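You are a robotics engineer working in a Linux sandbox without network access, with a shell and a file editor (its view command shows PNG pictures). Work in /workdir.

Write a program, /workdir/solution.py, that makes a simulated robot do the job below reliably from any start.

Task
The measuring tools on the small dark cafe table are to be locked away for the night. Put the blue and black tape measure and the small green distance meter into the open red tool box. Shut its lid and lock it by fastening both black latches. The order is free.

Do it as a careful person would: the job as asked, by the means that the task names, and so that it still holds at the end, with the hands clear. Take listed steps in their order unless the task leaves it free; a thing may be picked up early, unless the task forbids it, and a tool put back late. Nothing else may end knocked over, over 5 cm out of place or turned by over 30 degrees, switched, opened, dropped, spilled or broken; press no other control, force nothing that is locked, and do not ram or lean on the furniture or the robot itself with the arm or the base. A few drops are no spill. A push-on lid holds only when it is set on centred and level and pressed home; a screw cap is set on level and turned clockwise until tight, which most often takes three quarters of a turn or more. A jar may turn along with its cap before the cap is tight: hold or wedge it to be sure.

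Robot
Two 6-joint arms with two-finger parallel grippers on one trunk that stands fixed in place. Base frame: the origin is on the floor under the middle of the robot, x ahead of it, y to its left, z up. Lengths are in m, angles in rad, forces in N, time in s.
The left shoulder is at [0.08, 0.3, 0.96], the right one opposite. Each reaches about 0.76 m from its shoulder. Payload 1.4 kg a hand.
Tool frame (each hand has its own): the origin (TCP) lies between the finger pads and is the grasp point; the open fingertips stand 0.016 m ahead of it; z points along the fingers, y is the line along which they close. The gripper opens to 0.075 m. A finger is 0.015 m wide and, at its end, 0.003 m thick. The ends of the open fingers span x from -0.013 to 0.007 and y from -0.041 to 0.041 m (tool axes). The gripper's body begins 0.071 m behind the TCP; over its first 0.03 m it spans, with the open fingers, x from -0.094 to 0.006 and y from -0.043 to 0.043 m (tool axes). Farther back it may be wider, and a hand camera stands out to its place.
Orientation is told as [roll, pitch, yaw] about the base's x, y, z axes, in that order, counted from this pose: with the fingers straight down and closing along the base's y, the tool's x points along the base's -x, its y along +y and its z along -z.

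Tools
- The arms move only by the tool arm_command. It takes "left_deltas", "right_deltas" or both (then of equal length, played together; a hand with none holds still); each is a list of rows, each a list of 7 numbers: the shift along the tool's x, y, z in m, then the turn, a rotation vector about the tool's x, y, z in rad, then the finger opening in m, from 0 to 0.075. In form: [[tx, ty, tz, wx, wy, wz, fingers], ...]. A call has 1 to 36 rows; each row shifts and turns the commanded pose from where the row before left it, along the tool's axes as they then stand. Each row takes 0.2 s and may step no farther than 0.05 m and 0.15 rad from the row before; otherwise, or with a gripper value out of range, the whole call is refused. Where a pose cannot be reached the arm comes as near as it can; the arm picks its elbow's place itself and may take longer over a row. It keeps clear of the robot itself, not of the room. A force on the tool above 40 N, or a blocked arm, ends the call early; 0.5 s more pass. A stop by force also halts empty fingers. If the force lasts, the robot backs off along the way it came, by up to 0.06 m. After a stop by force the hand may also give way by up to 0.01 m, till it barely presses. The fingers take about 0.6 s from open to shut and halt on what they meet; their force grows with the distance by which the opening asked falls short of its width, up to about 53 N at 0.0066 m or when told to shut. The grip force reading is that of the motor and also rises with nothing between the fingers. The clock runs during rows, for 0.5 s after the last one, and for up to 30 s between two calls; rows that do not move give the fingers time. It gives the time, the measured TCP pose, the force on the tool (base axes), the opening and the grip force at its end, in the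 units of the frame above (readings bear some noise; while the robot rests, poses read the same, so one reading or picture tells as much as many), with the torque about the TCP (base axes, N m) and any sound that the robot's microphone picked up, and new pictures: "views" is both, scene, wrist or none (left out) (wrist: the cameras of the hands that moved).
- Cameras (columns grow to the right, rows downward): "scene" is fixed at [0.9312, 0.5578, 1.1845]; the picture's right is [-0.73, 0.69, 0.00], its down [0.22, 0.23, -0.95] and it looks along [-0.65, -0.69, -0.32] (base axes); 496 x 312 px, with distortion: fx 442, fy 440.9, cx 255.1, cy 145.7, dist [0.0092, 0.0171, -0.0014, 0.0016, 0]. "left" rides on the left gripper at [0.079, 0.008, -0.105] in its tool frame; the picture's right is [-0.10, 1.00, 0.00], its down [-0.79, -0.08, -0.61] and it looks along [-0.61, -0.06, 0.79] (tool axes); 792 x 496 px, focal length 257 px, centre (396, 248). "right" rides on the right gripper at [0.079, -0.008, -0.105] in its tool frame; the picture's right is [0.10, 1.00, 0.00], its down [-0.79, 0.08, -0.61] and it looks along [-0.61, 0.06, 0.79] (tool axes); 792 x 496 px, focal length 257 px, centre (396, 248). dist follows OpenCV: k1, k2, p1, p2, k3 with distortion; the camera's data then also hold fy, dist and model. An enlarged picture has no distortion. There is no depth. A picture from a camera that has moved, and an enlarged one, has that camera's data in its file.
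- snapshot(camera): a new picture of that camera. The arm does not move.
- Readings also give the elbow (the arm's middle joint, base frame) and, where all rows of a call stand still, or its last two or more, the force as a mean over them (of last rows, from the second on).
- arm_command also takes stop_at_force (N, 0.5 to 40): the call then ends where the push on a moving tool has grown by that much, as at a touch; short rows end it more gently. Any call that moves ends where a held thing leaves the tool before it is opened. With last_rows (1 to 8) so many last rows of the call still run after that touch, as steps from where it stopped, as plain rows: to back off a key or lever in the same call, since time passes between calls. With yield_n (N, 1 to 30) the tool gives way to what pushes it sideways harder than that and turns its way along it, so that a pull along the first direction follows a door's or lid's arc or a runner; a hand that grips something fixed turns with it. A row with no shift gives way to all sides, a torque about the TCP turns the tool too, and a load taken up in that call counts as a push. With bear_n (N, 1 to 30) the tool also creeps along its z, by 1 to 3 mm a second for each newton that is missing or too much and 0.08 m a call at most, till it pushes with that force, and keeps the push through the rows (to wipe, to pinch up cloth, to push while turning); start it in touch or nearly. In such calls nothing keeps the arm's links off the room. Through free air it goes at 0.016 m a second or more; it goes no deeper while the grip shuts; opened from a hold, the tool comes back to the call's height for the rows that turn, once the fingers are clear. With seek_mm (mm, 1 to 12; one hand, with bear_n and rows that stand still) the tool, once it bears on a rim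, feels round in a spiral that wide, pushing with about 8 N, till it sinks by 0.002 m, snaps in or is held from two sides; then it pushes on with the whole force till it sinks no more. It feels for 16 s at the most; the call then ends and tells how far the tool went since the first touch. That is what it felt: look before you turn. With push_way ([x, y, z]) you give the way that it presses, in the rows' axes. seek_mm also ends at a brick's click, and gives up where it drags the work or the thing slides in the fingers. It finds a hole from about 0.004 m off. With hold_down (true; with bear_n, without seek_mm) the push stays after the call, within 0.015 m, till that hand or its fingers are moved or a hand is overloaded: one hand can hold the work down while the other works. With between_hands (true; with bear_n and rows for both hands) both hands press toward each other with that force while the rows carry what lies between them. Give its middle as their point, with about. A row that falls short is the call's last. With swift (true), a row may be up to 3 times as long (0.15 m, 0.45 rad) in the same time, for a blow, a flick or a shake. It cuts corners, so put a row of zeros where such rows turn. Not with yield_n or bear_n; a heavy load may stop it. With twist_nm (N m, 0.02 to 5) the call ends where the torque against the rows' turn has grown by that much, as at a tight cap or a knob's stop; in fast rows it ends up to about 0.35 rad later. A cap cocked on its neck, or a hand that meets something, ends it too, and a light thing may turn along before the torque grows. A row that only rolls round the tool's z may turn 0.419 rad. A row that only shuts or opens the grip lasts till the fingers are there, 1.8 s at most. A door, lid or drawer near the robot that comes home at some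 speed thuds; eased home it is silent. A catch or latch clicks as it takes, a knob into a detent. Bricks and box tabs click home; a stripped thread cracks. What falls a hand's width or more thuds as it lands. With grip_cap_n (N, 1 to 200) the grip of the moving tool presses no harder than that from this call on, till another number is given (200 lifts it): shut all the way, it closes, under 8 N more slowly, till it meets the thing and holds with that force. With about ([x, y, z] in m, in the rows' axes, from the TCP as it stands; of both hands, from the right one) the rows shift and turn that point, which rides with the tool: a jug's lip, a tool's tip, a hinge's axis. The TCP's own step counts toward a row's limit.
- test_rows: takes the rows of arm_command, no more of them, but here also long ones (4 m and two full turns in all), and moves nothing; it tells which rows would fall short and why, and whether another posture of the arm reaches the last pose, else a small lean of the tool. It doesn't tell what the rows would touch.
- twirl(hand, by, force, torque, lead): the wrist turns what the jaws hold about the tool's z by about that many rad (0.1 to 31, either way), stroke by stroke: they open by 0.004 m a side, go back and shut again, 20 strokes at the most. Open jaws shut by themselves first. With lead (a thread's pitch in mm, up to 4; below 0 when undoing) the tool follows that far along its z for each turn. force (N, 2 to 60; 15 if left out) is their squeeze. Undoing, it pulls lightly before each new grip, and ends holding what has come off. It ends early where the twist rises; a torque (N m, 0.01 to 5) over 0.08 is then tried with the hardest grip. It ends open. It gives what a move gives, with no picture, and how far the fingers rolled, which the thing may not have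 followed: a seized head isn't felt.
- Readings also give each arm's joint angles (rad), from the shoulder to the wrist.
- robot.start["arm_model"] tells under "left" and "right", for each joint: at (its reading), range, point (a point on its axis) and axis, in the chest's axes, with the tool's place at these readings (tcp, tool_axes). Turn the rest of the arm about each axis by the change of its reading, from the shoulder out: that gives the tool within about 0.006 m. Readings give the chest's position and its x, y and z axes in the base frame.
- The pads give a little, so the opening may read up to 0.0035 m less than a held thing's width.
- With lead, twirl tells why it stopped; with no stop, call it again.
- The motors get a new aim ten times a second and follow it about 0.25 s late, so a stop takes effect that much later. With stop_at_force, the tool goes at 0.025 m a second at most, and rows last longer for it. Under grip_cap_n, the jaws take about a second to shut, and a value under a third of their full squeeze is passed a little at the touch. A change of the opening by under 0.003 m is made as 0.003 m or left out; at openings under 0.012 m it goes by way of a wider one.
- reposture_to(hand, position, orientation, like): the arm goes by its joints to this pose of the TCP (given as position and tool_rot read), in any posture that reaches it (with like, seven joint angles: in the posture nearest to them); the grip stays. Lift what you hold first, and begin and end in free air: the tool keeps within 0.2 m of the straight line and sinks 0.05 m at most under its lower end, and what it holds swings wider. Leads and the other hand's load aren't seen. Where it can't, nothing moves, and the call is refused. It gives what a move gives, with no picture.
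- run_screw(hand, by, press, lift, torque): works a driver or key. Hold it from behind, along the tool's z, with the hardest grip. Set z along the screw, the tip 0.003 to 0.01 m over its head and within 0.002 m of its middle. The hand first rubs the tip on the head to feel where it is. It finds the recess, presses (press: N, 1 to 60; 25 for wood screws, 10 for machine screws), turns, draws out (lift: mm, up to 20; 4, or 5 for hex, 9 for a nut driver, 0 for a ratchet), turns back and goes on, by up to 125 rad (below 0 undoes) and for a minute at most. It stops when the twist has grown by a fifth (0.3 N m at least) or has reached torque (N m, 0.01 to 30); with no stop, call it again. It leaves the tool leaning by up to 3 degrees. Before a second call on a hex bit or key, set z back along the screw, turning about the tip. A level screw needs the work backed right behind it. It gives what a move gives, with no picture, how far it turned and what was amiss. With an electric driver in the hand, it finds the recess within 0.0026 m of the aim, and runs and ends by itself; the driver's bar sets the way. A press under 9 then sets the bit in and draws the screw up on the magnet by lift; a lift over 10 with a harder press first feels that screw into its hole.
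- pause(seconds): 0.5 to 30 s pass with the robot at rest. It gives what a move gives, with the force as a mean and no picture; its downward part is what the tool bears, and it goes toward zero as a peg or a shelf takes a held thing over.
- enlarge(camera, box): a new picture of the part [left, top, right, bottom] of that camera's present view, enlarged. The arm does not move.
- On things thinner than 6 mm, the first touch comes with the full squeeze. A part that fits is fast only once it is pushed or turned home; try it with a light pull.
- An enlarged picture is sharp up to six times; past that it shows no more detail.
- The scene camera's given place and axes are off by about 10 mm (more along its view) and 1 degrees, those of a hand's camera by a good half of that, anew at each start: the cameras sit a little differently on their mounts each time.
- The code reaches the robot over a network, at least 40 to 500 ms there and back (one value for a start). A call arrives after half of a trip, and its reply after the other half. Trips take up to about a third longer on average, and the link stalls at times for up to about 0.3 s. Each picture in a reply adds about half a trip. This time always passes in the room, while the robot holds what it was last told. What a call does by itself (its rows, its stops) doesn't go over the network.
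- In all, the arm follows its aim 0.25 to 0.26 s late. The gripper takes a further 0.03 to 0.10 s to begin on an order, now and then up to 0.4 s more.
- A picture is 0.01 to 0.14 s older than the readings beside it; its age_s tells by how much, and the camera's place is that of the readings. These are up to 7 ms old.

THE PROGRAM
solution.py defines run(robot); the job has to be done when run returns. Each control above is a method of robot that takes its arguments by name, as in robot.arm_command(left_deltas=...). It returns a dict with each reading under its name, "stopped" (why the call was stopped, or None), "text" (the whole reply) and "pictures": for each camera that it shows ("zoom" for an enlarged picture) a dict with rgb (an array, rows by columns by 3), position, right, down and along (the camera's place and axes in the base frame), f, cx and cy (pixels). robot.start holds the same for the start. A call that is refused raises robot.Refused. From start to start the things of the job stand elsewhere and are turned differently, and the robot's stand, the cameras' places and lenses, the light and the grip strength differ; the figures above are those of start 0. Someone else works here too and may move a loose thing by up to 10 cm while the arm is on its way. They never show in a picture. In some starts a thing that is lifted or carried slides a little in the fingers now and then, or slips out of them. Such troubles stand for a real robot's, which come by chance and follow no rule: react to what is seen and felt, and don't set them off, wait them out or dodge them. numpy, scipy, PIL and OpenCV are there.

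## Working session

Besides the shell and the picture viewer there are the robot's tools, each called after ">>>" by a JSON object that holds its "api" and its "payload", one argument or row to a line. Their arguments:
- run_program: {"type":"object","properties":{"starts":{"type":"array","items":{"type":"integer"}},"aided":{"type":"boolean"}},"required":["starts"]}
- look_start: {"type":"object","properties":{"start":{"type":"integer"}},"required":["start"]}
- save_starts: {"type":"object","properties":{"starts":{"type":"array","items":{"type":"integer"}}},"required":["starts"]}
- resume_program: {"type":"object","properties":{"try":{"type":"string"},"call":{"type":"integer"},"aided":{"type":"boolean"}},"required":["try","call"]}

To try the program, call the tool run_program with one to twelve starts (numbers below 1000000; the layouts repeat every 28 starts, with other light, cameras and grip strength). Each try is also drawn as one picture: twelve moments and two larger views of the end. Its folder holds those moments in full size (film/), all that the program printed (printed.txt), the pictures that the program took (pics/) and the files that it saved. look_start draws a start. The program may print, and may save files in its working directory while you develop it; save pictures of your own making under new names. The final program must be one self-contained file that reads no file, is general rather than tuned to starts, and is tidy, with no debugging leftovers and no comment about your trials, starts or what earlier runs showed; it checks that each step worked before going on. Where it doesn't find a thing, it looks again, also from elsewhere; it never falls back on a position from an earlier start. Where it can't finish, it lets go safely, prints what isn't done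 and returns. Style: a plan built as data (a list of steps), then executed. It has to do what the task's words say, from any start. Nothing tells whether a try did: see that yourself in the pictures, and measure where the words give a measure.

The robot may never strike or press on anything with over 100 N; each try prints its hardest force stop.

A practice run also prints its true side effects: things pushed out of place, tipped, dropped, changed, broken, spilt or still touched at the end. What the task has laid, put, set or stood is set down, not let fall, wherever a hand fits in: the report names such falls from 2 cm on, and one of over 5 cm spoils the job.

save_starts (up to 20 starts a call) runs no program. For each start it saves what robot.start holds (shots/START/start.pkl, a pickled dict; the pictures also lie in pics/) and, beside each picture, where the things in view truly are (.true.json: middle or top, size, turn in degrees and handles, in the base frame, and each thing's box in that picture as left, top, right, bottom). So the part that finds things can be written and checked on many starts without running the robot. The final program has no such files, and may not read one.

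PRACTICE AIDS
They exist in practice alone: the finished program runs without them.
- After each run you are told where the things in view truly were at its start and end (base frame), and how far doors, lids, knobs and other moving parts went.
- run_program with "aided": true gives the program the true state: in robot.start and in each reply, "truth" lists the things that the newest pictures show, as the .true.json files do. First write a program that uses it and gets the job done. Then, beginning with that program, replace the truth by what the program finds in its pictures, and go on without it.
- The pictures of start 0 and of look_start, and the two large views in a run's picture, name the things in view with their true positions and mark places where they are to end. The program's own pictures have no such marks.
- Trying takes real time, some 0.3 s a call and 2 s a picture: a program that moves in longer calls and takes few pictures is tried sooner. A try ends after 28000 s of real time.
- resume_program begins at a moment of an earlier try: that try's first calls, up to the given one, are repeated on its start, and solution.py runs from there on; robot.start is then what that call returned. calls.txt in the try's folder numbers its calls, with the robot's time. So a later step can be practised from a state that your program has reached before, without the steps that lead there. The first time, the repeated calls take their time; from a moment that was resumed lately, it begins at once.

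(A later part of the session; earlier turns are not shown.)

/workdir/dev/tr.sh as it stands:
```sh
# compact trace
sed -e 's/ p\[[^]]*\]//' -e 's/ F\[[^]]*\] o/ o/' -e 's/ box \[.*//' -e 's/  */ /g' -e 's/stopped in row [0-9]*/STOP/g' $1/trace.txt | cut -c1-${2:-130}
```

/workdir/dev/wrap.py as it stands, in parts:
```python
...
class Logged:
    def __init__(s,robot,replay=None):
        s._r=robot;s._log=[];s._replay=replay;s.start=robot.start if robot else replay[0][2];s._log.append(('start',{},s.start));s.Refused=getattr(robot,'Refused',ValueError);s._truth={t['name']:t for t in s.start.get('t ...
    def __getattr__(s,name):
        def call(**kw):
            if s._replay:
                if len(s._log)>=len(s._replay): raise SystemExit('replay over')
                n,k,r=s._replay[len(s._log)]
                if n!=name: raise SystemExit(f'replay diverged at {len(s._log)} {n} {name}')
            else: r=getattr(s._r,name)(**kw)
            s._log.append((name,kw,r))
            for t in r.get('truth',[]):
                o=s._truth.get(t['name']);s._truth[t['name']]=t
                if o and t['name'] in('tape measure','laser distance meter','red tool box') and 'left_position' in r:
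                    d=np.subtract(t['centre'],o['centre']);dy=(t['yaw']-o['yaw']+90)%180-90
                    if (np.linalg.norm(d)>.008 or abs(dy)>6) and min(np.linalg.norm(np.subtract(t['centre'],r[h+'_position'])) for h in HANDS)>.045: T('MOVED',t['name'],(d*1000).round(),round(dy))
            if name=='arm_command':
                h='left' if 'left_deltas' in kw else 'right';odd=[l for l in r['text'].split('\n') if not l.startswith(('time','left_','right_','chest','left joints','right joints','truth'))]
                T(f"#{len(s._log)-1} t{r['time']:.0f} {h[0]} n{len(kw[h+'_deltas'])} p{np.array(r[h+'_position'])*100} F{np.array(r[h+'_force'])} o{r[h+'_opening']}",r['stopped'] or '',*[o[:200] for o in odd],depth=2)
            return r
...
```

>>> {"api": "run_program", "payload": {
  "starts": [6,8,10,11,12,13,14,15],
  "aided": true
}}

```text
start 6: the program ran to its end; ended at 52 s after 24 calls; force stops 0; side effects: range meter is still touched; picture: runs/015_start6/film.png
truly, at the start (base frame, m): tape measure middle [0.345, 0.036, 0.768], turned 120.0 degrees; laser distance meter middle [0.301, 0.152, 0.749], turned -16.0 degrees; red tool box lid middle [0.58, -0.198, 1.009], turned to 78.0 degrees (shut 0.0, open 100.0); red tool box first latch middle [0.442, 0.042, 0.863], turned to 80.0 degrees (shut 0.0, open 80.0); red tool box second latch middle [0.34, -0.06, 0.863], turned to 80.0 degrees (shut 0.0, open 80.0); work glove middle [0.579, 0.265, 0.764]; measure key middle [0.296, 0.138, 0.768], slid to -0.0 (shut 0.0, open 0.004); red tool box middle [0.495, -0.113, 0.81], turned -135.0 degrees; work glove middle [0.657, 0.344, 0.764]; chipboard offcut middle [0.697, 0.244, 0.743], turned 137.0 degrees; open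 screw box middle [0.68, 0.128, 0.809], turned 135.0 degrees; open screw box middle [0.784, 0.207, 0.804], turned -130.0 degrees
truly, at the end (base frame, m): tape measure middle [0.345, 0.036, 0.768], turned 120.0 degrees; red tool box top [0.495, -0.113, 0.741], turned -135.0 degrees; laser distance meter middle [0.501, -0.141, 0.874], turned -31.0 degrees; red tool box lid middle [0.58, -0.198, 1.009], turned to 78.0 degrees (shut 0.0, open 100.0); red tool box first latch middle [0.442, 0.042, 0.863], turned to 80.0 degrees (shut 0.0, open 80.0); red tool box second latch middle [0.34, -0.06, 0.863], turned to 80.0 degrees (shut 0.0, open 80.0); measure key middle [0.485, -0.157, 0.883], slid to -0.0 (shut 0.0, open 0.004); red tool box middle [0.495, -0.113, 0.81], turned -135.0 degrees; open screw box middle [0.68, 0.128, 0.809], turned 135.0 degrees; work glove middle [0.579, 0.265, 0.764]; black flask middle [0.472, -0.745, 1.015], turned 135.0 degrees; chipboard offcut middle [0.697, 0.244, 0.743], turned 137.0 degrees
truly, parts that move: red tool box lid turns from 0 (shut) to 100 (open) degrees: 78 at the start, 78 to 78 on the way, 78 at the end; red tool box first latch turns from 0 (shut) to 80 (open) degrees: 80 at the start, 80 to 80 on the way, 80 at the end; red tool box second latch turns from 0 (shut) to 80 (open) degrees: 80 at the start, 80 to 80 on the way, 80 at the end; measure key slides from 0 (shut) to 4 (open) mm: -0 at the start, -0 to -0 on the way, -0 at the end
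put the distance meter into the box: the distance meter is no longer where it was
^
  File "<string>", line 33, in g
  File "/workdir/src/e_arms.py", line 106, in glide
    stop = self.play({hand: self.led(hand, path)}, paces)
  File "/workdir/src/e_arms.py", line 75, in play
    self.reply = self.robot.arm_command(**{
                 ~~~~~~~~~~~~~~~~~~~~~~^^^^
        hand + '_deltas': [[*move.tolist(), self.grips[hand]] for move in self.moves(hand, part[hand])]
        ^^^^^^^^^^^^^^^^^^^^^^^^^^^^^^^^^^^^^^^^^^^^^^^^^^^^^^^^^^^^^^^^^^^^^^^^^^^^^^^^^^^^^^^^^^^^^^^
        for hand in aims})
        ^^^^^^^^^^^^^^^^^^
  File "<string>", line 17, in call
KeyError: 'centre'

start 8: the program ran to its end; ended at 11 s after 6 calls; force stops 0; side effects: none; picture: runs/015_start8/film.png
truly, at the start (base frame, m): tape measure middle [0.338, 0.038, 0.768], turned -159.0 degrees; laser distance meter middle [0.301, 0.132, 0.749], turned -20.0 degrees; red tool box lid middle [0.58, -0.127, 1.009], turned to 78.0 degrees (shut 0.0, open 100.0); red tool box first latch middle [0.442, 0.113, 0.863], turned to 80.0 degrees (shut 0.0, open 80.0); red tool box second latch middle [0.34, 0.011, 0.863], turned to 80.0 degrees (shut 0.0, open 80.0); work glove middle [0.579, 0.335, 0.764]; measure key middle [0.296, 0.117, 0.768], slid to -0.0 (shut 0.0, open 0.004); red tool box middle [0.495, -0.042, 0.81], turned -135.0 degrees; work glove middle [0.657, 0.415, 0.764]; open screw box middle [0.68, 0.199, 0.809], turned 135.0 degrees; chipboard offcut middle [0.697, 0.315, 0.743], turned 137.0 degrees; masking tape roll middle [0.771, -0.361, 0.924], turned 135.0 degrees; open screw box middle [0.784, 0.277, 0.804], turned -130.0 degrees; crumpled cloth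 middle [0.688, -0.559, 0.902], turned 165.0 degrees; black flask middle [0.472, -0.674, 1.015], turned 135.0 degrees
truly, at the end (base frame, m): tape measure middle [0.338, 0.038, 0.768], turned -159.0 degrees; red tool box top [0.495, -0.042, 0.741], turned -135.0 degrees; laser distance meter middle [0.301, 0.132, 0.749], turned -20.0 degrees; red tool box lid middle [0.58, -0.127, 1.009], turned to 78.0 degrees (shut 0.0, open 100.0); red tool box first latch middle [0.442, 0.113, 0.863], turned to 80.0 degrees (shut 0.0, open 80.0); red tool box second latch middle [0.34, 0.011, 0.863], turned to 80.0 degrees (shut 0.0, open 80.0); measure key middle [0.296, 0.117, 0.768], slid to -0.0 (shut 0.0, open 0.004); red tool box middle [0.495, -0.042, 0.81], turned -135.0 degrees; work glove middle [0.579, 0.335, 0.764]; open screw box middle [0.68, 0.199, 0.809], turned 135.0 degrees; masking tape roll middle [0.771, -0.361, 0.924], turned 135.0 degrees; crumpled cloth middle [0.688, -0.559, 0.902], turned 165.0 degrees; black flask middle [0.472, -0.674, 1.015], turned 135.0 degrees; chipboard offcut middle [0.697, 0.315, 0.743], turned 137.0 degrees; work glove middle [0.657, 0.415, 0.764]
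truly, parts that move: red tool box lid turns from 0 (shut) to 100 (open) degrees: 78 at the start, 78 to 78 on the way, 78 at the end; red tool box first latch turns from 0 (shut) to 80 (open) degrees: 80 at the start, 80 to 80 on the way, 80 at the end; red tool box second latch turns from 0 (shut) to 80 (open) degrees: 80 at the start, 80 to 80 on the way, 80 at the end; measure key slides from 0 (shut) to 4 (open) mm: -0 at the start, -0 to -0 on the way, -0 at the end
^^^^^
  File "/workdir/src/e_arms.py", line 142, in travel
    stop = self.play({hand: self.led(hand, path)}, self.paces(hand, path, obstacles))
  File "/workdir/src/e_arms.py", line 75, in play
    self.reply = self.robot.arm_command(**{
                 ~~~~~~~~~~~~~~~~~~~~~~^^^^
        hand + '_deltas': [[*move.tolist(), self.grips[hand]] for move in self.moves(hand, part[hand])]
        ^^^^^^^^^^^^^^^^^^^^^^^^^^^^^^^^^^^^^^^^^^^^^^^^^^^^^^^^^^^^^^^^^^^^^^^^^^^^^^^^^^^^^^^^^^^^^^^
        for hand in aims})
        ^^^^^^^^^^^^^^^^^^
  File "<string>", line 17, in call
KeyError: 'centre'

start 10: the program ran to its end; ended at 75 s after 35 calls; force stops 0; side effects: none; picture: runs/015_start10/film.png
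truly, at the start (base frame, m): tape measure middle [0.316, -0.008, 0.768], turned 27.0 degrees; laser distance meter middle [0.347, 0.177, 0.749], turned 24.0 degrees; red tool box lid middle [0.615, -0.162, 1.009], turned to 78.0 degrees (shut 0.0, open 100.0); red tool box first latch middle [0.477, 0.077, 0.863], turned to 80.0 degrees (shut 0.0, open 80.0); red tool box second latch middle [0.375, -0.024, 0.863], turned to 80.0 degrees (shut 0.0, open 80.0); measure key middle [0.353, 0.164, 0.768], slid to -0.0 (shut 0.0, open 0.004); work glove middle [0.614, 0.3, 0.764]; red tool box middle [0.53, -0.078, 0.81], turned -135.0 degrees; work glove middle [0.692, 0.379, 0.764]; open screw box middle [0.715, 0.164, 0.809], turned 135.0 degrees; chipboard offcut middle [0.732, 0.279, 0.743], turned 137.0 degrees; masking tape roll middle [0.806, -0.396, 0.888], turned 135.0 degrees; masking tape roll middle [0.806, -0.396, 0.924], turned 135.0 degrees; open screw box middle [0.82, 0.242, 0.804], turned -130.0 degrees; black flask middle [0.507, -0.709, 1.015], turned 135.0 degrees; crumpled cloth middle [0.723, -0.595, 0.902], turned 165.0 degrees
truly, at the end (base frame, m): tape measure middle [0.548, -0.014, 0.774], turned 42.0 degrees; red tool box top [0.53, -0.078, 0.741], turned -135.0 degrees; laser distance meter middle [0.347, 0.177, 0.749], turned 24.0 degrees; red tool box lid middle [0.615, -0.162, 1.009], turned to 78.0 degrees (shut 0.0, open 100.0); red tool box first latch middle [0.477, 0.077, 0.863], turned to 80.0 degrees (shut 0.0, open 80.0); red tool box second latch middle [0.375, -0.024, 0.863], turned to 80.0 degrees (shut 0.0, open 80.0); red tool box middle [0.53, -0.078, 0.81], turned -135.0 degrees; open screw box middle [0.715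, 0.164, 0.809], turned 135.0 degrees; measure key middle [0.353, 0.164, 0.768], slid to -0.0 (shut 0.0, open 0.004); work glove middle [0.614, 0.3, 0.764]; chipboard offcut middle [0.732, 0.279, 0.743], turned 137.0 degrees; black flask middle [0.507, -0.709, 1.015], turned 135.0 degrees; rag middle [0.925, 0.087, 0.728], its own corners [[1.09, 0.149, 0.628], [0.943, 0.267, 0.743], [0.735, 0.08, 0.736], [0.858, -0.056, 0.631]], 54% lying open; masking tape roll middle [0.806, -0.396, 0.924], turned 135.0 degrees; masking tape roll middle [0.806, -0.396, 0.888], turned 135.0 degrees
truly, parts that move: red tool box lid turns from 0 (shut) to 100 (open) degrees: 78 at the start, 78 to 78 on the way, 78 at the end; red tool box first latch turns from 0 (shut) to 80 (open) degrees: 80 at the start, 80 to 80 on the way, 80 at the end; red tool box second latch turns from 0 (shut) to 80 (open) degrees: 80 at the start, 80 to 80 on the way, 80 at the end; measure key slides from 0 (shut) to 4 (open) mm: -0 at the start, -0 to -0 on the way, -0 at the end
orkdir/src/e_arms.py", line 151, in set_grip
    self.play({hand: [self.aims[hand]]}, 0.01, 0)
    ~~~~~~~~~^^^^^^^^^^^^^^^^^^^^^^^^^^^^^^^^^^^^
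  File "/workdir/src/e_arms.py", line 75, in play
    self.reply = self.robot.arm_command(**{
                 ~~~~~~~~~~~~~~~~~~~~~~^^^^
        hand + '_deltas': [[*move.tolist(), self.grips[hand]] for move in self.moves(hand, part[hand])]
        ^^^^^^^^^^^^^^^^^^^^^^^^^^^^^^^^^^^^^^^^^^^^^^^^^^^^^^^^^^^^^^^^^^^^^^^^^^^^^^^^^^^^^^^^^^^^^^^
        for hand in aims})
        ^^^^^^^^^^^^^^^^^^
  File "<string>", line 17, in call
KeyError: 'centre'

start 11: the program ran to its end; ended at 64 s after 29 calls; force stops 0; side effects: none; picture: runs/015_start11/film.png
truly, at the start (base frame, m): tape measure middle [0.349, 0.063, 0.768], turned 114.0 degrees; laser distance meter middle [0.422, 0.158, 0.749], turned -62.0 degrees; red tool box lid middle [0.615, -0.162, 1.009], turned to 78.0 degrees (shut 0.0, open 100.0); red tool box first latch middle [0.477, 0.077, 0.863], turned to 80.0 degrees (shut 0.0, open 80.0); red tool box second latch middle [0.375, -0.024, 0.863], turned to 80.0 degrees (shut 0.0, open 80.0); measure key middle [0.409, 0.151, 0.768], slid to -0.0 (shut 0.0, open 0.004); work glove middle [0.614, 0.3, 0.764]; red tool box middle [0.53, -0.078, 0.81], turned -135.0 degrees; work glove middle [0.692, 0.379, 0.764]; open screw box middle [0.715, 0.164, 0.809], turned 135.0 degrees; chipboard offcut middle [0.732, 0.279, 0.743], turned 137.0 degrees; open screw box middle [0.82, 0.242, 0.804], turned -130.0 degrees; black flask middle [0.507, -0.709, 1.015], turned 135.0 degrees; crumpled cloth middle [0.723, -0.595, 0.902], turned 165.0 degrees
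truly, at the end (base frame, m): tape measure middle [0.349, 0.063, 0.768], turned 114.0 degrees; red tool box top [0.53, -0.078, 0.741], turned -135.0 degrees; laser distance meter middle [0.54, -0.043, 0.755], turned 135.0 degrees; red tool box lid middle [0.615, -0.162, 1.009], turned to 78.0 degrees (shut 0.0, open 100.0); red tool box first latch middle [0.477, 0.077, 0.863], turned to 80.0 degrees (shut 0.0, open 80.0); red tool box second latch middle [0.375, -0.024, 0.863], turned to 80.0 degrees (shut 0.0, open 80.0); black flask middle [0.507, -0.709, 1.015], turned 135.0 degrees
truly, parts that move: red tool box lid turns from 0 (shut) to 100 (open) degrees: 78 at the start, 78 to 78 on the way, 78 at the end; red tool box first latch turns from 0 (shut) to 80 (open) degrees: 80 at the start, 80 to 80 on the way, 80 at the end; red tool box second latch turns from 0 (shut) to 80 (open) degrees: 80 at the start, 80 to 80 on the way, 80 at the end; measure key slides from 0 (shut) to 4 (open) mm: -0 at the start, -0 to -0 on the way, -0 at the end
^^^^^
  File "/workdir/src/e_arms.py", line 142, in travel
    stop = self.play({hand: self.led(hand, path)}, self.paces(hand, path, obstacles))
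  File "/workdir/src/e_arms.py", line 75, in play
    self.reply = self.robot.arm_command(**{
                 ~~~~~~~~~~~~~~~~~~~~~~^^^^
        hand + '_deltas': [[*move.tolist(), self.grips[hand]] for move in self.moves(hand, part[hand])]
        ^^^^^^^^^^^^^^^^^^^^^^^^^^^^^^^^^^^^^^^^^^^^^^^^^^^^^^^^^^^^^^^^^^^^^^^^^^^^^^^^^^^^^^^^^^^^^^^
        for hand in aims})
        ^^^^^^^^^^^^^^^^^^
  File "<string>", line 17, in call
KeyError: 'centre'

start 12: the program ran to its end; ended at 50 s after 20 calls; force stops 0; side effects: range meter is still touched; picture: runs/015_start12/film.png
truly, at the start (base frame, m): tape measure middle [0.372, 0.067, 0.768], turned -116.0 degrees; laser distance meter middle [0.34, 0.177, 0.749], turned 161.0 degrees; red tool box lid middle [0.58, -0.198, 1.009], turned to 78.0 degrees (shut 0.0, open 100.0); red tool box first latch middle [0.442, 0.042, 0.863], turned to 80.0 degrees (shut 0.0, open 80.0); red tool box second latch middle [0.34, -0.06, 0.863], turned to 80.0 degrees (shut 0.0, open 80.0); measure key middle [0.345, 0.192, 0.768], slid to -0.0 (shut 0.0, open 0.004); work glove middle [0.579, 0.265, 0.764]; red tool box middle [0.495, -0.113, 0.81], turned -135.0 degrees; work glove middle [0.657, 0.344, 0.764]; chipboard offcut middle [0.697, 0.244, 0.743], turned 137.0 degrees; open screw box middle [0.68, 0.128, 0.809], turned 135.0 degrees; open screw box middle [0.784, 0.207, 0.804], turned -130.0 degrees
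truly, at the end (base frame, m): tape measure middle [0.372, 0.067, 0.768], turned -116.0 degrees; red tool box top [0.495, -0.113, 0.741], turned -135.0 degrees; laser distance meter middle [0.529, -0.11, 0.877], turned -47.0 degrees; red tool box lid middle [0.58, -0.198, 1.009], turned to 78.0 degrees (shut 0.0, open 100.0); red tool box first latch middle [0.442, 0.042, 0.863], turned to 80.0 degrees (shut 0.0, open 80.0); red tool box second latch middle [0.34, -0.06, 0.863], turned to 80.0 degrees (shut 0.0, open 80.0); measure key middle [0.512, -0.112, 0.894], slid to -0.0 (shut 0.0, open 0.004); red tool box middle [0.495, -0.113, 0.81], turned -135.0 degrees; open screw box middle [0.68, 0.128, 0.809], turned 135.0 degrees; masking tape roll middle [0.771, -0.431, 0.888], turned 135.0 degrees; masking tape roll middle [0.771, -0.431, 0.924], turned 135.0 degrees; black flask middle [0.472, -0.745, 1.015], turned 135.0 degrees; rag middle [0.89, 0.051, 0.728], its own corners [[1.054, 0.114, 0.628], [0.908, 0.231, 0.743], [0.7, 0.045, 0.736], [0.822, -0.091, 0.631]], 54% lying open
truly, parts that move: red tool box lid turns from 0 (shut) to 100 (open) degrees: 78 at the start, 78 to 78 on the way, 78 at the end; red tool box first latch turns from 0 (shut) to 80 (open) degrees: 80 at the start, 80 to 80 on the way, 80 at the end; red tool box second latch turns from 0 (shut) to 80 (open) degrees: 80 at the start, 80 to 80 on the way, 80 at the end; measure key slides from 0 (shut) to 4 (open) mm: -0 at the start, -0 to -0 on the way, -0 at the end
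^
  File "<string>", line 33, in g
  File "/workdir/src/e_arms.py", line 106, in glide
    stop = self.play({hand: self.led(hand, path)}, paces)
  File "/workdir/src/e_arms.py", line 75, in play
    self.reply = self.robot.arm_command(**{
                 ~~~~~~~~~~~~~~~~~~~~~~^^^^
        hand + '_deltas': [[*move.tolist(), self.grips[hand]] for move in self.moves(hand, part[hand])]
        ^^^^^^^^^^^^^^^^^^^^^^^^^^^^^^^^^^^^^^^^^^^^^^^^^^^^^^^^^^^^^^^^^^^^^^^^^^^^^^^^^^^^^^^^^^^^^^^
        for hand in aims})
        ^^^^^^^^^^^^^^^^^^
  File "<string>", line 17, in call
KeyError: 'centre'

start 13: the program ran to its end; ended at 50 s after 21 calls; force stops 0; side effects: range meter is still touched; picture: runs/015_start13/film.png
truly, at the start (base frame, m): tape measure middle [0.391, 0.036, 0.768], turned -4.0 degrees; laser distance meter middle [0.353, 0.128, 0.749], turned -52.0 degrees; red tool box lid middle [0.615, -0.162, 1.009], turned to 78.0 degrees (shut 0.0, open 100.0); red tool box first latch middle [0.477, 0.077, 0.863], turned to 80.0 degrees (shut 0.0, open 80.0); red tool box second latch middle [0.375, -0.024, 0.863], turned to 80.0 degrees (shut 0.0, open 80.0); measure key middle [0.341, 0.119, 0.768], slid to -0.0 (shut 0.0, open 0.004); work glove middle [0.614, 0.3, 0.764]; red tool box middle [0.53, -0.078, 0.81], turned -135.0 degrees; work glove middle [0.692, 0.379, 0.764]; open screw box middle [0.715, 0.164, 0.809], turned 135.0 degrees; chipboard offcut middle [0.732, 0.279, 0.743], turned 137.0 degrees; masking tape roll middle [0.806, -0.396, 0.888], turned 135.0 degrees; masking tape roll middle [0.806, -0.396, 0.924], turned 135.0 degrees; open screw box middle [0.82, 0.242, 0.804], turned -130.0 degrees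; black flask middle [0.507, -0.709, 1.015], turned 135.0 degrees; crumpled cloth middle [0.723, -0.595, 0.902], turned 165.0 degrees
truly, at the end (base frame, m): tape measure middle [0.391, 0.036, 0.768], turned -4.0 degrees; red tool box top [0.53, -0.078, 0.741], turned -135.0 degrees; laser distance meter middle [0.532, -0.104, 0.876], turned -26.0 degrees; red tool box lid middle [0.615, -0.162, 1.009], turned to 78.0 degrees (shut 0.0, open 100.0); red tool box first latch middle [0.477, 0.077, 0.863], turned to 80.0 degrees (shut 0.0, open 80.0); red tool box second latch middle [0.375, -0.024, 0.863], turned to 80.0 degrees (shut 0.0, open 80.0); measure key middle [0.518, -0.122, 0.885], slid to -0.0 (shut 0.0, open 0.004); red tool box middle [0.53, -0.078, 0.81], turned -135.0 degrees; open screw box middle [0.715, 0.164, 0.809], turned 135.0 degrees; masking tape roll middle [0.806, -0.396, 0.888], turned 135.0 degrees; masking tape roll middle [0.806, -0.396, 0.924], turned 135.0 degrees; work glove middle [0.614, 0.3, 0.764]; black flask middle [0.507, -0.709, 1.015], turned 135.0 degrees; chipboard offcut middle [0.732, 0.279, 0.743], turned 137.0 degrees
truly, parts that move: red tool box lid turns from 0 (shut) to 100 (open) degrees: 78 at the start, 78 to 78 on the way, 78 at the end; red tool box first latch turns from 0 (shut) to 80 (open) degrees: 80 at the start, 80 to 80 on the way, 80 at the end; red tool box second latch turns from 0 (shut) to 80 (open) degrees: 80 at the start, 80 to 80 on the way, 80 at the end; measure key slides from 0 (shut) to 4 (open) mm: -0 at the start, -0 to -0 on the way, -0 at the end
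^
  File "<string>", line 33, in g
  File "/workdir/src/e_arms.py", line 106, in glide
    stop = self.play({hand: self.led(hand, path)}, paces)
  File "/workdir/src/e_arms.py", line 75, in play
    self.reply = self.robot.arm_command(**{
                 ~~~~~~~~~~~~~~~~~~~~~~^^^^
        hand + '_deltas': [[*move.tolist(), self.grips[hand]] for move in self.moves(hand, part[hand])]
        ^^^^^^^^^^^^^^^^^^^^^^^^^^^^^^^^^^^^^^^^^^^^^^^^^^^^^^^^^^^^^^^^^^^^^^^^^^^^^^^^^^^^^^^^^^^^^^^
        for hand in aims})
        ^^^^^^^^^^^^^^^^^^
  File "<string>", line 17, in call
KeyError: 'centre'

start 14: the program ran to its end; ended at 73 s after 30 calls; force stops 0; side effects: none; picture: runs/015_start14/film.png
truly, at the start (base frame, m): tape measure middle [0.248, 0.096, 0.768], turned 165.0 degrees; laser distance meter middle [0.369, 0.143, 0.749], turned 141.0 degrees; red tool box lid middle [0.615, -0.162, 1.009], turned to 78.0 degrees (shut 0.0, open 100.0); red tool box first latch middle [0.477, 0.077, 0.863], turned to 80.0 degrees (shut 0.0, open 80.0); red tool box second latch middle [0.375, -0.024, 0.863], turned to 80.0 degrees (shut 0.0, open 80.0); measure key middle [0.379, 0.155, 0.768], slid to -0.0 (shut 0.0, open 0.004); work glove middle [0.614, 0.3, 0.764]; red tool box middle [0.53, -0.078, 0.81], turned -135.0 degrees; work glove middle [0.692, 0.379, 0.764]; open screw box middle [0.715, 0.164, 0.809], turned 135.0 degrees; chipboard offcut middle [0.732, 0.279, 0.743], turned 137.0 degrees; masking tape roll middle [0.806, -0.396, 0.888], turned 135.0 degrees; masking tape roll middle [0.806, -0.396, 0.924], turned 135.0 degrees; open screw box middle [0.82, 0.242, 0.804], turned -130.0 degrees; black flask middle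 [0.507, -0.709, 1.015], turned 135.0 degrees; crumpled cloth middle [0.723, -0.595, 0.902], turned 165.0 degrees
truly, at the end (base frame, m): tape measure middle [0.248, 0.096, 0.768], turned 165.0 degrees; red tool box top [0.53, -0.078, 0.741], turned -135.0 degrees; laser distance meter middle [0.543, -0.035, 0.755], turned -33.0 degrees; red tool box lid middle [0.615, -0.162, 1.009], turned to 78.0 degrees (shut 0.0, open 100.0); red tool box first latch middle [0.477, 0.077, 0.863], turned to 80.0 degrees (shut 0.0, open 80.0); red tool box second latch middle [0.375, -0.024, 0.863], turned to 80.0 degrees (shut 0.0, open 80.0); red tool box middle [0.53, -0.078, 0.81], turned -135.0 degrees; measure key middle [0.535, -0.047, 0.774], slid to -0.0 (shut 0.0, open 0.004); open screw box middle [0.715, 0.164, 0.809], turned 135.0 degrees; work glove middle [0.614, 0.3, 0.764]; black flask middle [0.507, -0.709, 1.015], turned 135.0 degrees; chipboard offcut middle [0.732, 0.279, 0.743], turned 137.0 degrees; open screw box middle [0.82, 0.242, 0.804], turned -130.0 degrees; masking tape roll middle [0.806, -0.396, 0.924], turned 135.0 degrees; masking tape roll middle [0.806, -0.396, 0.888], turned 135.0 degrees; rag middle [0.925, 0.087, 0.728], its own corners [[1.09, 0.149, 0.628], [0.943, 0.267, 0.743], [0.735, 0.08, 0.736], [0.858, -0.056, 0.631]], 54% lying open
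truly, parts that move: red tool box lid turns from 0 (shut) to 100 (open) degrees: 78 at the start, 78 to 78 on the way, 78 at the end; red tool box first latch turns from 0 (shut) to 80 (open) degrees: 80 at the start, 80 to 80 on the way, 80 at the end; red tool box second latch turns from 0 (shut) to 80 (open) degrees: 80 at the start, 80 to 80 on the way, 80 at the end; measure key slides from 0 (shut) to 4 (open) mm: -0 at the start, -0 to -0 on the way, -0 at the end
^
  File "<string>", line 33, in g
  File "/workdir/src/e_arms.py", line 106, in glide
    stop = self.play({hand: self.led(hand, path)}, paces)
  File "/workdir/src/e_arms.py", line 75, in play
    self.reply = self.robot.arm_command(**{
                 ~~~~~~~~~~~~~~~~~~~~~~^^^^
        hand + '_deltas': [[*move.tolist(), self.grips[hand]] for move in self.moves(hand, part[hand])]
        ^^^^^^^^^^^^^^^^^^^^^^^^^^^^^^^^^^^^^^^^^^^^^^^^^^^^^^^^^^^^^^^^^^^^^^^^^^^^^^^^^^^^^^^^^^^^^^^
        for hand in aims})
        ^^^^^^^^^^^^^^^^^^
  File "<string>", line 17, in call
KeyError: 'centre'

start 15: the program ran to its end; ended at 44 s after 14 calls; force stops 0; side effects: none; picture: runs/015_start15/film.png
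truly, at the start (base frame, m): tape measure middle [0.253, 0.11, 0.768], turned 16.0 degrees; laser distance meter middle [0.402, 0.12, 0.749], turned -110.0 degrees; red tool box lid middle [0.615, -0.162, 1.009], turned to 78.0 degrees (shut 0.0, open 100.0); red tool box first latch middle [0.477, 0.077, 0.863], turned to 80.0 degrees (shut 0.0, open 80.0); red tool box second latch middle [0.375, -0.024, 0.863], turned to 80.0 degrees (shut 0.0, open 80.0); measure key middle [0.388, 0.125, 0.768], slid to -0.0 (shut 0.0, open 0.004); work glove middle [0.614, 0.3, 0.764]; red tool box middle [0.53, -0.078, 0.81], turned -135.0 degrees; work glove middle [0.692, 0.379, 0.764]; open screw box middle [0.715, 0.164, 0.809], turned 135.0 degrees; chipboard offcut middle [0.732, 0.279, 0.743], turned 137.0 degrees; masking tape roll middle [0.806, -0.396, 0.888], turned 135.0 degrees; masking tape roll middle [0.806, -0.396, 0.924], turned 135.0 degrees; open screw box middle [0.82, 0.242, 0.804], turned -130.0 degrees; black flask middle [0.507, -0.709, 1.015], turned 135.0 degrees; crumpled cloth middle [0.723, -0.595, 0.902], turned 165.0 degrees
truly, at the end (base frame, m): tape measure middle [0.253, 0.11, 0.768], turned 16.0 degrees; laser distance meter middle [0.402, 0.12, 0.749], turned -110.0 degrees; red tool box lid middle [0.615, -0.162, 1.009], turned to 78.0 degrees (shut 0.0, open 100.0); red tool box first latch middle [0.477, 0.077, 0.863], turned to 80.0 degrees (shut 0.0, open 80.0); red tool box second latch middle [0.375, -0.024, 0.863], turned to 80.0 degrees (shut 0.0, open 80.0); measure key middle [0.388, 0.125, 0.768], slid to -0.0 (shut 0.0, open 0.004); red tool box middle [0.53, -0.078, 0.81], turned -135.0 degrees; open screw box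 middle [0.715, 0.164, 0.809], turned 135.0 degrees; work glove middle [0.614, 0.3, 0.764]
truly, parts that move: red tool box lid turns from 0 (shut) to 100 (open) degrees: 78 at the start, 78 to 78 on the way, 78 at the end; red tool box first latch turns from 0 (shut) to 80 (open) degrees: 80 at the start, 80 to 80 on the way, 80 at the end; red tool box second latch turns from 0 (shut) to 80 (open) degrees: 80 at the start, 80 to 80 on the way, 80 at the end; measure key slides from 0 (shut) to 4 (open) mm: -0 at the start, -0 to -0 on the way, -0 at the end
^^^^^
  File "/workdir/src/e_arms.py", line 142, in travel
    stop = self.play({hand: self.led(hand, path)}, self.paces(hand, path, obstacles))
  File "/workdir/src/e_arms.py", line 75, in play
    self.reply = self.robot.arm_command(**{
                 ~~~~~~~~~~~~~~~~~~~~~~^^^^
        hand + '_deltas': [[*move.tolist(), self.grips[hand]] for move in self.moves(hand, part[hand])]
        ^^^^^^^^^^^^^^^^^^^^^^^^^^^^^^^^^^^^^^^^^^^^^^^^^^^^^^^^^^^^^^^^^^^^^^^^^^^^^^^^^^^^^^^^^^^^^^^
        for hand in aims})
        ^^^^^^^^^^^^^^^^^^
  File "<string>", line 17, in call
KeyError: 'centre'
```

```bash
cd /workdir && sed -i "s/            for t in r.get('truth',\[\]):$/            for t in [t for t in r.get('truth',[]) if 'centre' in t]:/" dev/wrap.py && sed -i "s/s._truth={t\['name'\]:t for t in s.start.get('truth',\[\])}/s._truth={t['name']:t for t in s.start.get('truth',[]) if 'centre' in t}/" dev/wrap.py && grep -c "'centre' in t" dev/wrap.py; sh dev/tr.sh runs/015_start6 | head -36; python3 dev/sm.py 015 | grep -v -E "File|Trace|Error" | cut -c1-160
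```

```text
2
 discover d scene True [ 0.9 3522.14] at [327. -51. 14.] up2 err [-1. 2. 0.] -4
 discover t scene True [ 0.57 771.93] at [214. 1. 33.] up2 err [-2. 1. 0.] -2
#2 t4 l n7 o0.0749 <survey/look_from>
#3 look left True [135. 0.96 1.87]
 confirm d left True [ 0.92 3889.06] at [325. -50. 14.] up2 err [-0. -0. 0.] -1
 confirm t left True [ 0.8 764.39] at [212. -0. 33.] up2 err [0. 1. 0.] -0
#4 t7 l n8 o0.0749 <survey/look_from>
#5 look left True [105. 1. 4.2]
 confirm d left True [ 0.92 3851.17] at [324. -49. 14.] up2 err [-1. -1. 0.] -1
 confirm t left True [ 0.87 852.41] at [212. -0. 33.] up2 err [0. 1. 0.] 1
#6 t13 l n23 o0.0749 <survey/look_from>
#7 look left True [155. 0.97 5.43]
 confirm d left True [ 0.88 945.89] at [324. -51. 15.] up2 err [1. 0. 1.] -3
 confirm t left True [ 0.92 1602.47] at [211. -0. 34.] up2 err [1. 1. 1.] 1
 plan_transfer 0.32 distance meter left 0.05 pitch 0.15 None
#8 t22 r n3 o0.0749 <pack/take> e[0 1 0] 0
#9 t24 r n7 o0.0749 <pack/take>
MOVED laser distance meter [-20. -51. 0.] -1
#10 t30 l n26 o0.0749 <take/hover>
#11 look left False 0
 confirm d left False [ 0.66 4116.13] at [324. -51. 15.] up2 err [21. 51. 1.] -2
 discover d left True [ 0.9 3246.44] at [301. 2. 14.] up2 err [ 0. -3. 0.] -0
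PRINT put the distance meter into the box: the distance meter is no longer where it was
#12 t32 l n2 o0.0749 <recover> e[ 1 0 -1] 0
#13 look scene True [119. 0.98 0.79]
 plan_transfer 0.41 distance meter left 0.12 pitch 0.30 None
#14 t36 l n4 o0.0749 <take/hover>
#15 look left True [30. 1. 0.25]
 confirm d left True [ 0.92 4079.03] at [300. 0. 14.] up2 err [ 1. -2. 0.] 0
 confirm d left True [ 0.92 4075.32] at [300. 0. 14.] up2 err [ 1. -2. 0.] 0
 confirm t left True [ 0.84 703.03] at [211. -2. 34.] up2 err [2. 2. 1.] 5
#16 t38 l n4 o0.0749 <pack/take> e[ 1 1 -1] 0
#17 t39 l n3 o0.0749 <pack/take> e[ 0 -2 1] 0
#18 t40 l n1 o0.0496 <pack/take>
#19 look left False 0
 confirm d left True [ 0.86 3680.9 ] at [299. 2. 14.] up2 err [ 1. -4. 0.] 0
015_start6 calls 23 cpu 16 lll tr0.32l tr0.41l sh0.92 | latch  | maxe 2.0
     #9 MOVED laser distance meter [-20. -51. 0.] -1
     #11 discover d left True [ 0.9 3246.44] at [301. 2. 14.] up2 err [ 0. -3. 0.] -0
     #11 PRINT put the distance meter into the box: the distance meter is no longer where it was
015_start8 calls 5 cpu 3 ll  | latch  | maxe 0
015_start10 calls 34 cpu 17 lll tr0.28l sh1.08 | latch  | maxe 7.0
015_start11 calls 28 cpu 16 lll tr0.36l sh1.20 tr0.66r | latch  | maxe 6.0
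015_start12 calls 19 cpu 15 lll tr0.34l sh1.07 | latch  | maxe 3.0
015_start13 calls 20 cpu 20 lll tr0.35l sh1.50 | latch  | maxe 5.0
015_start14 calls 29 cpu 19 lll tr0.33l sh1.25 tr0.53r | latch  | maxe 5.0
015_start15 calls 13 cpu 16 lllrr tr0.33r | latch  | maxe 1.0
```

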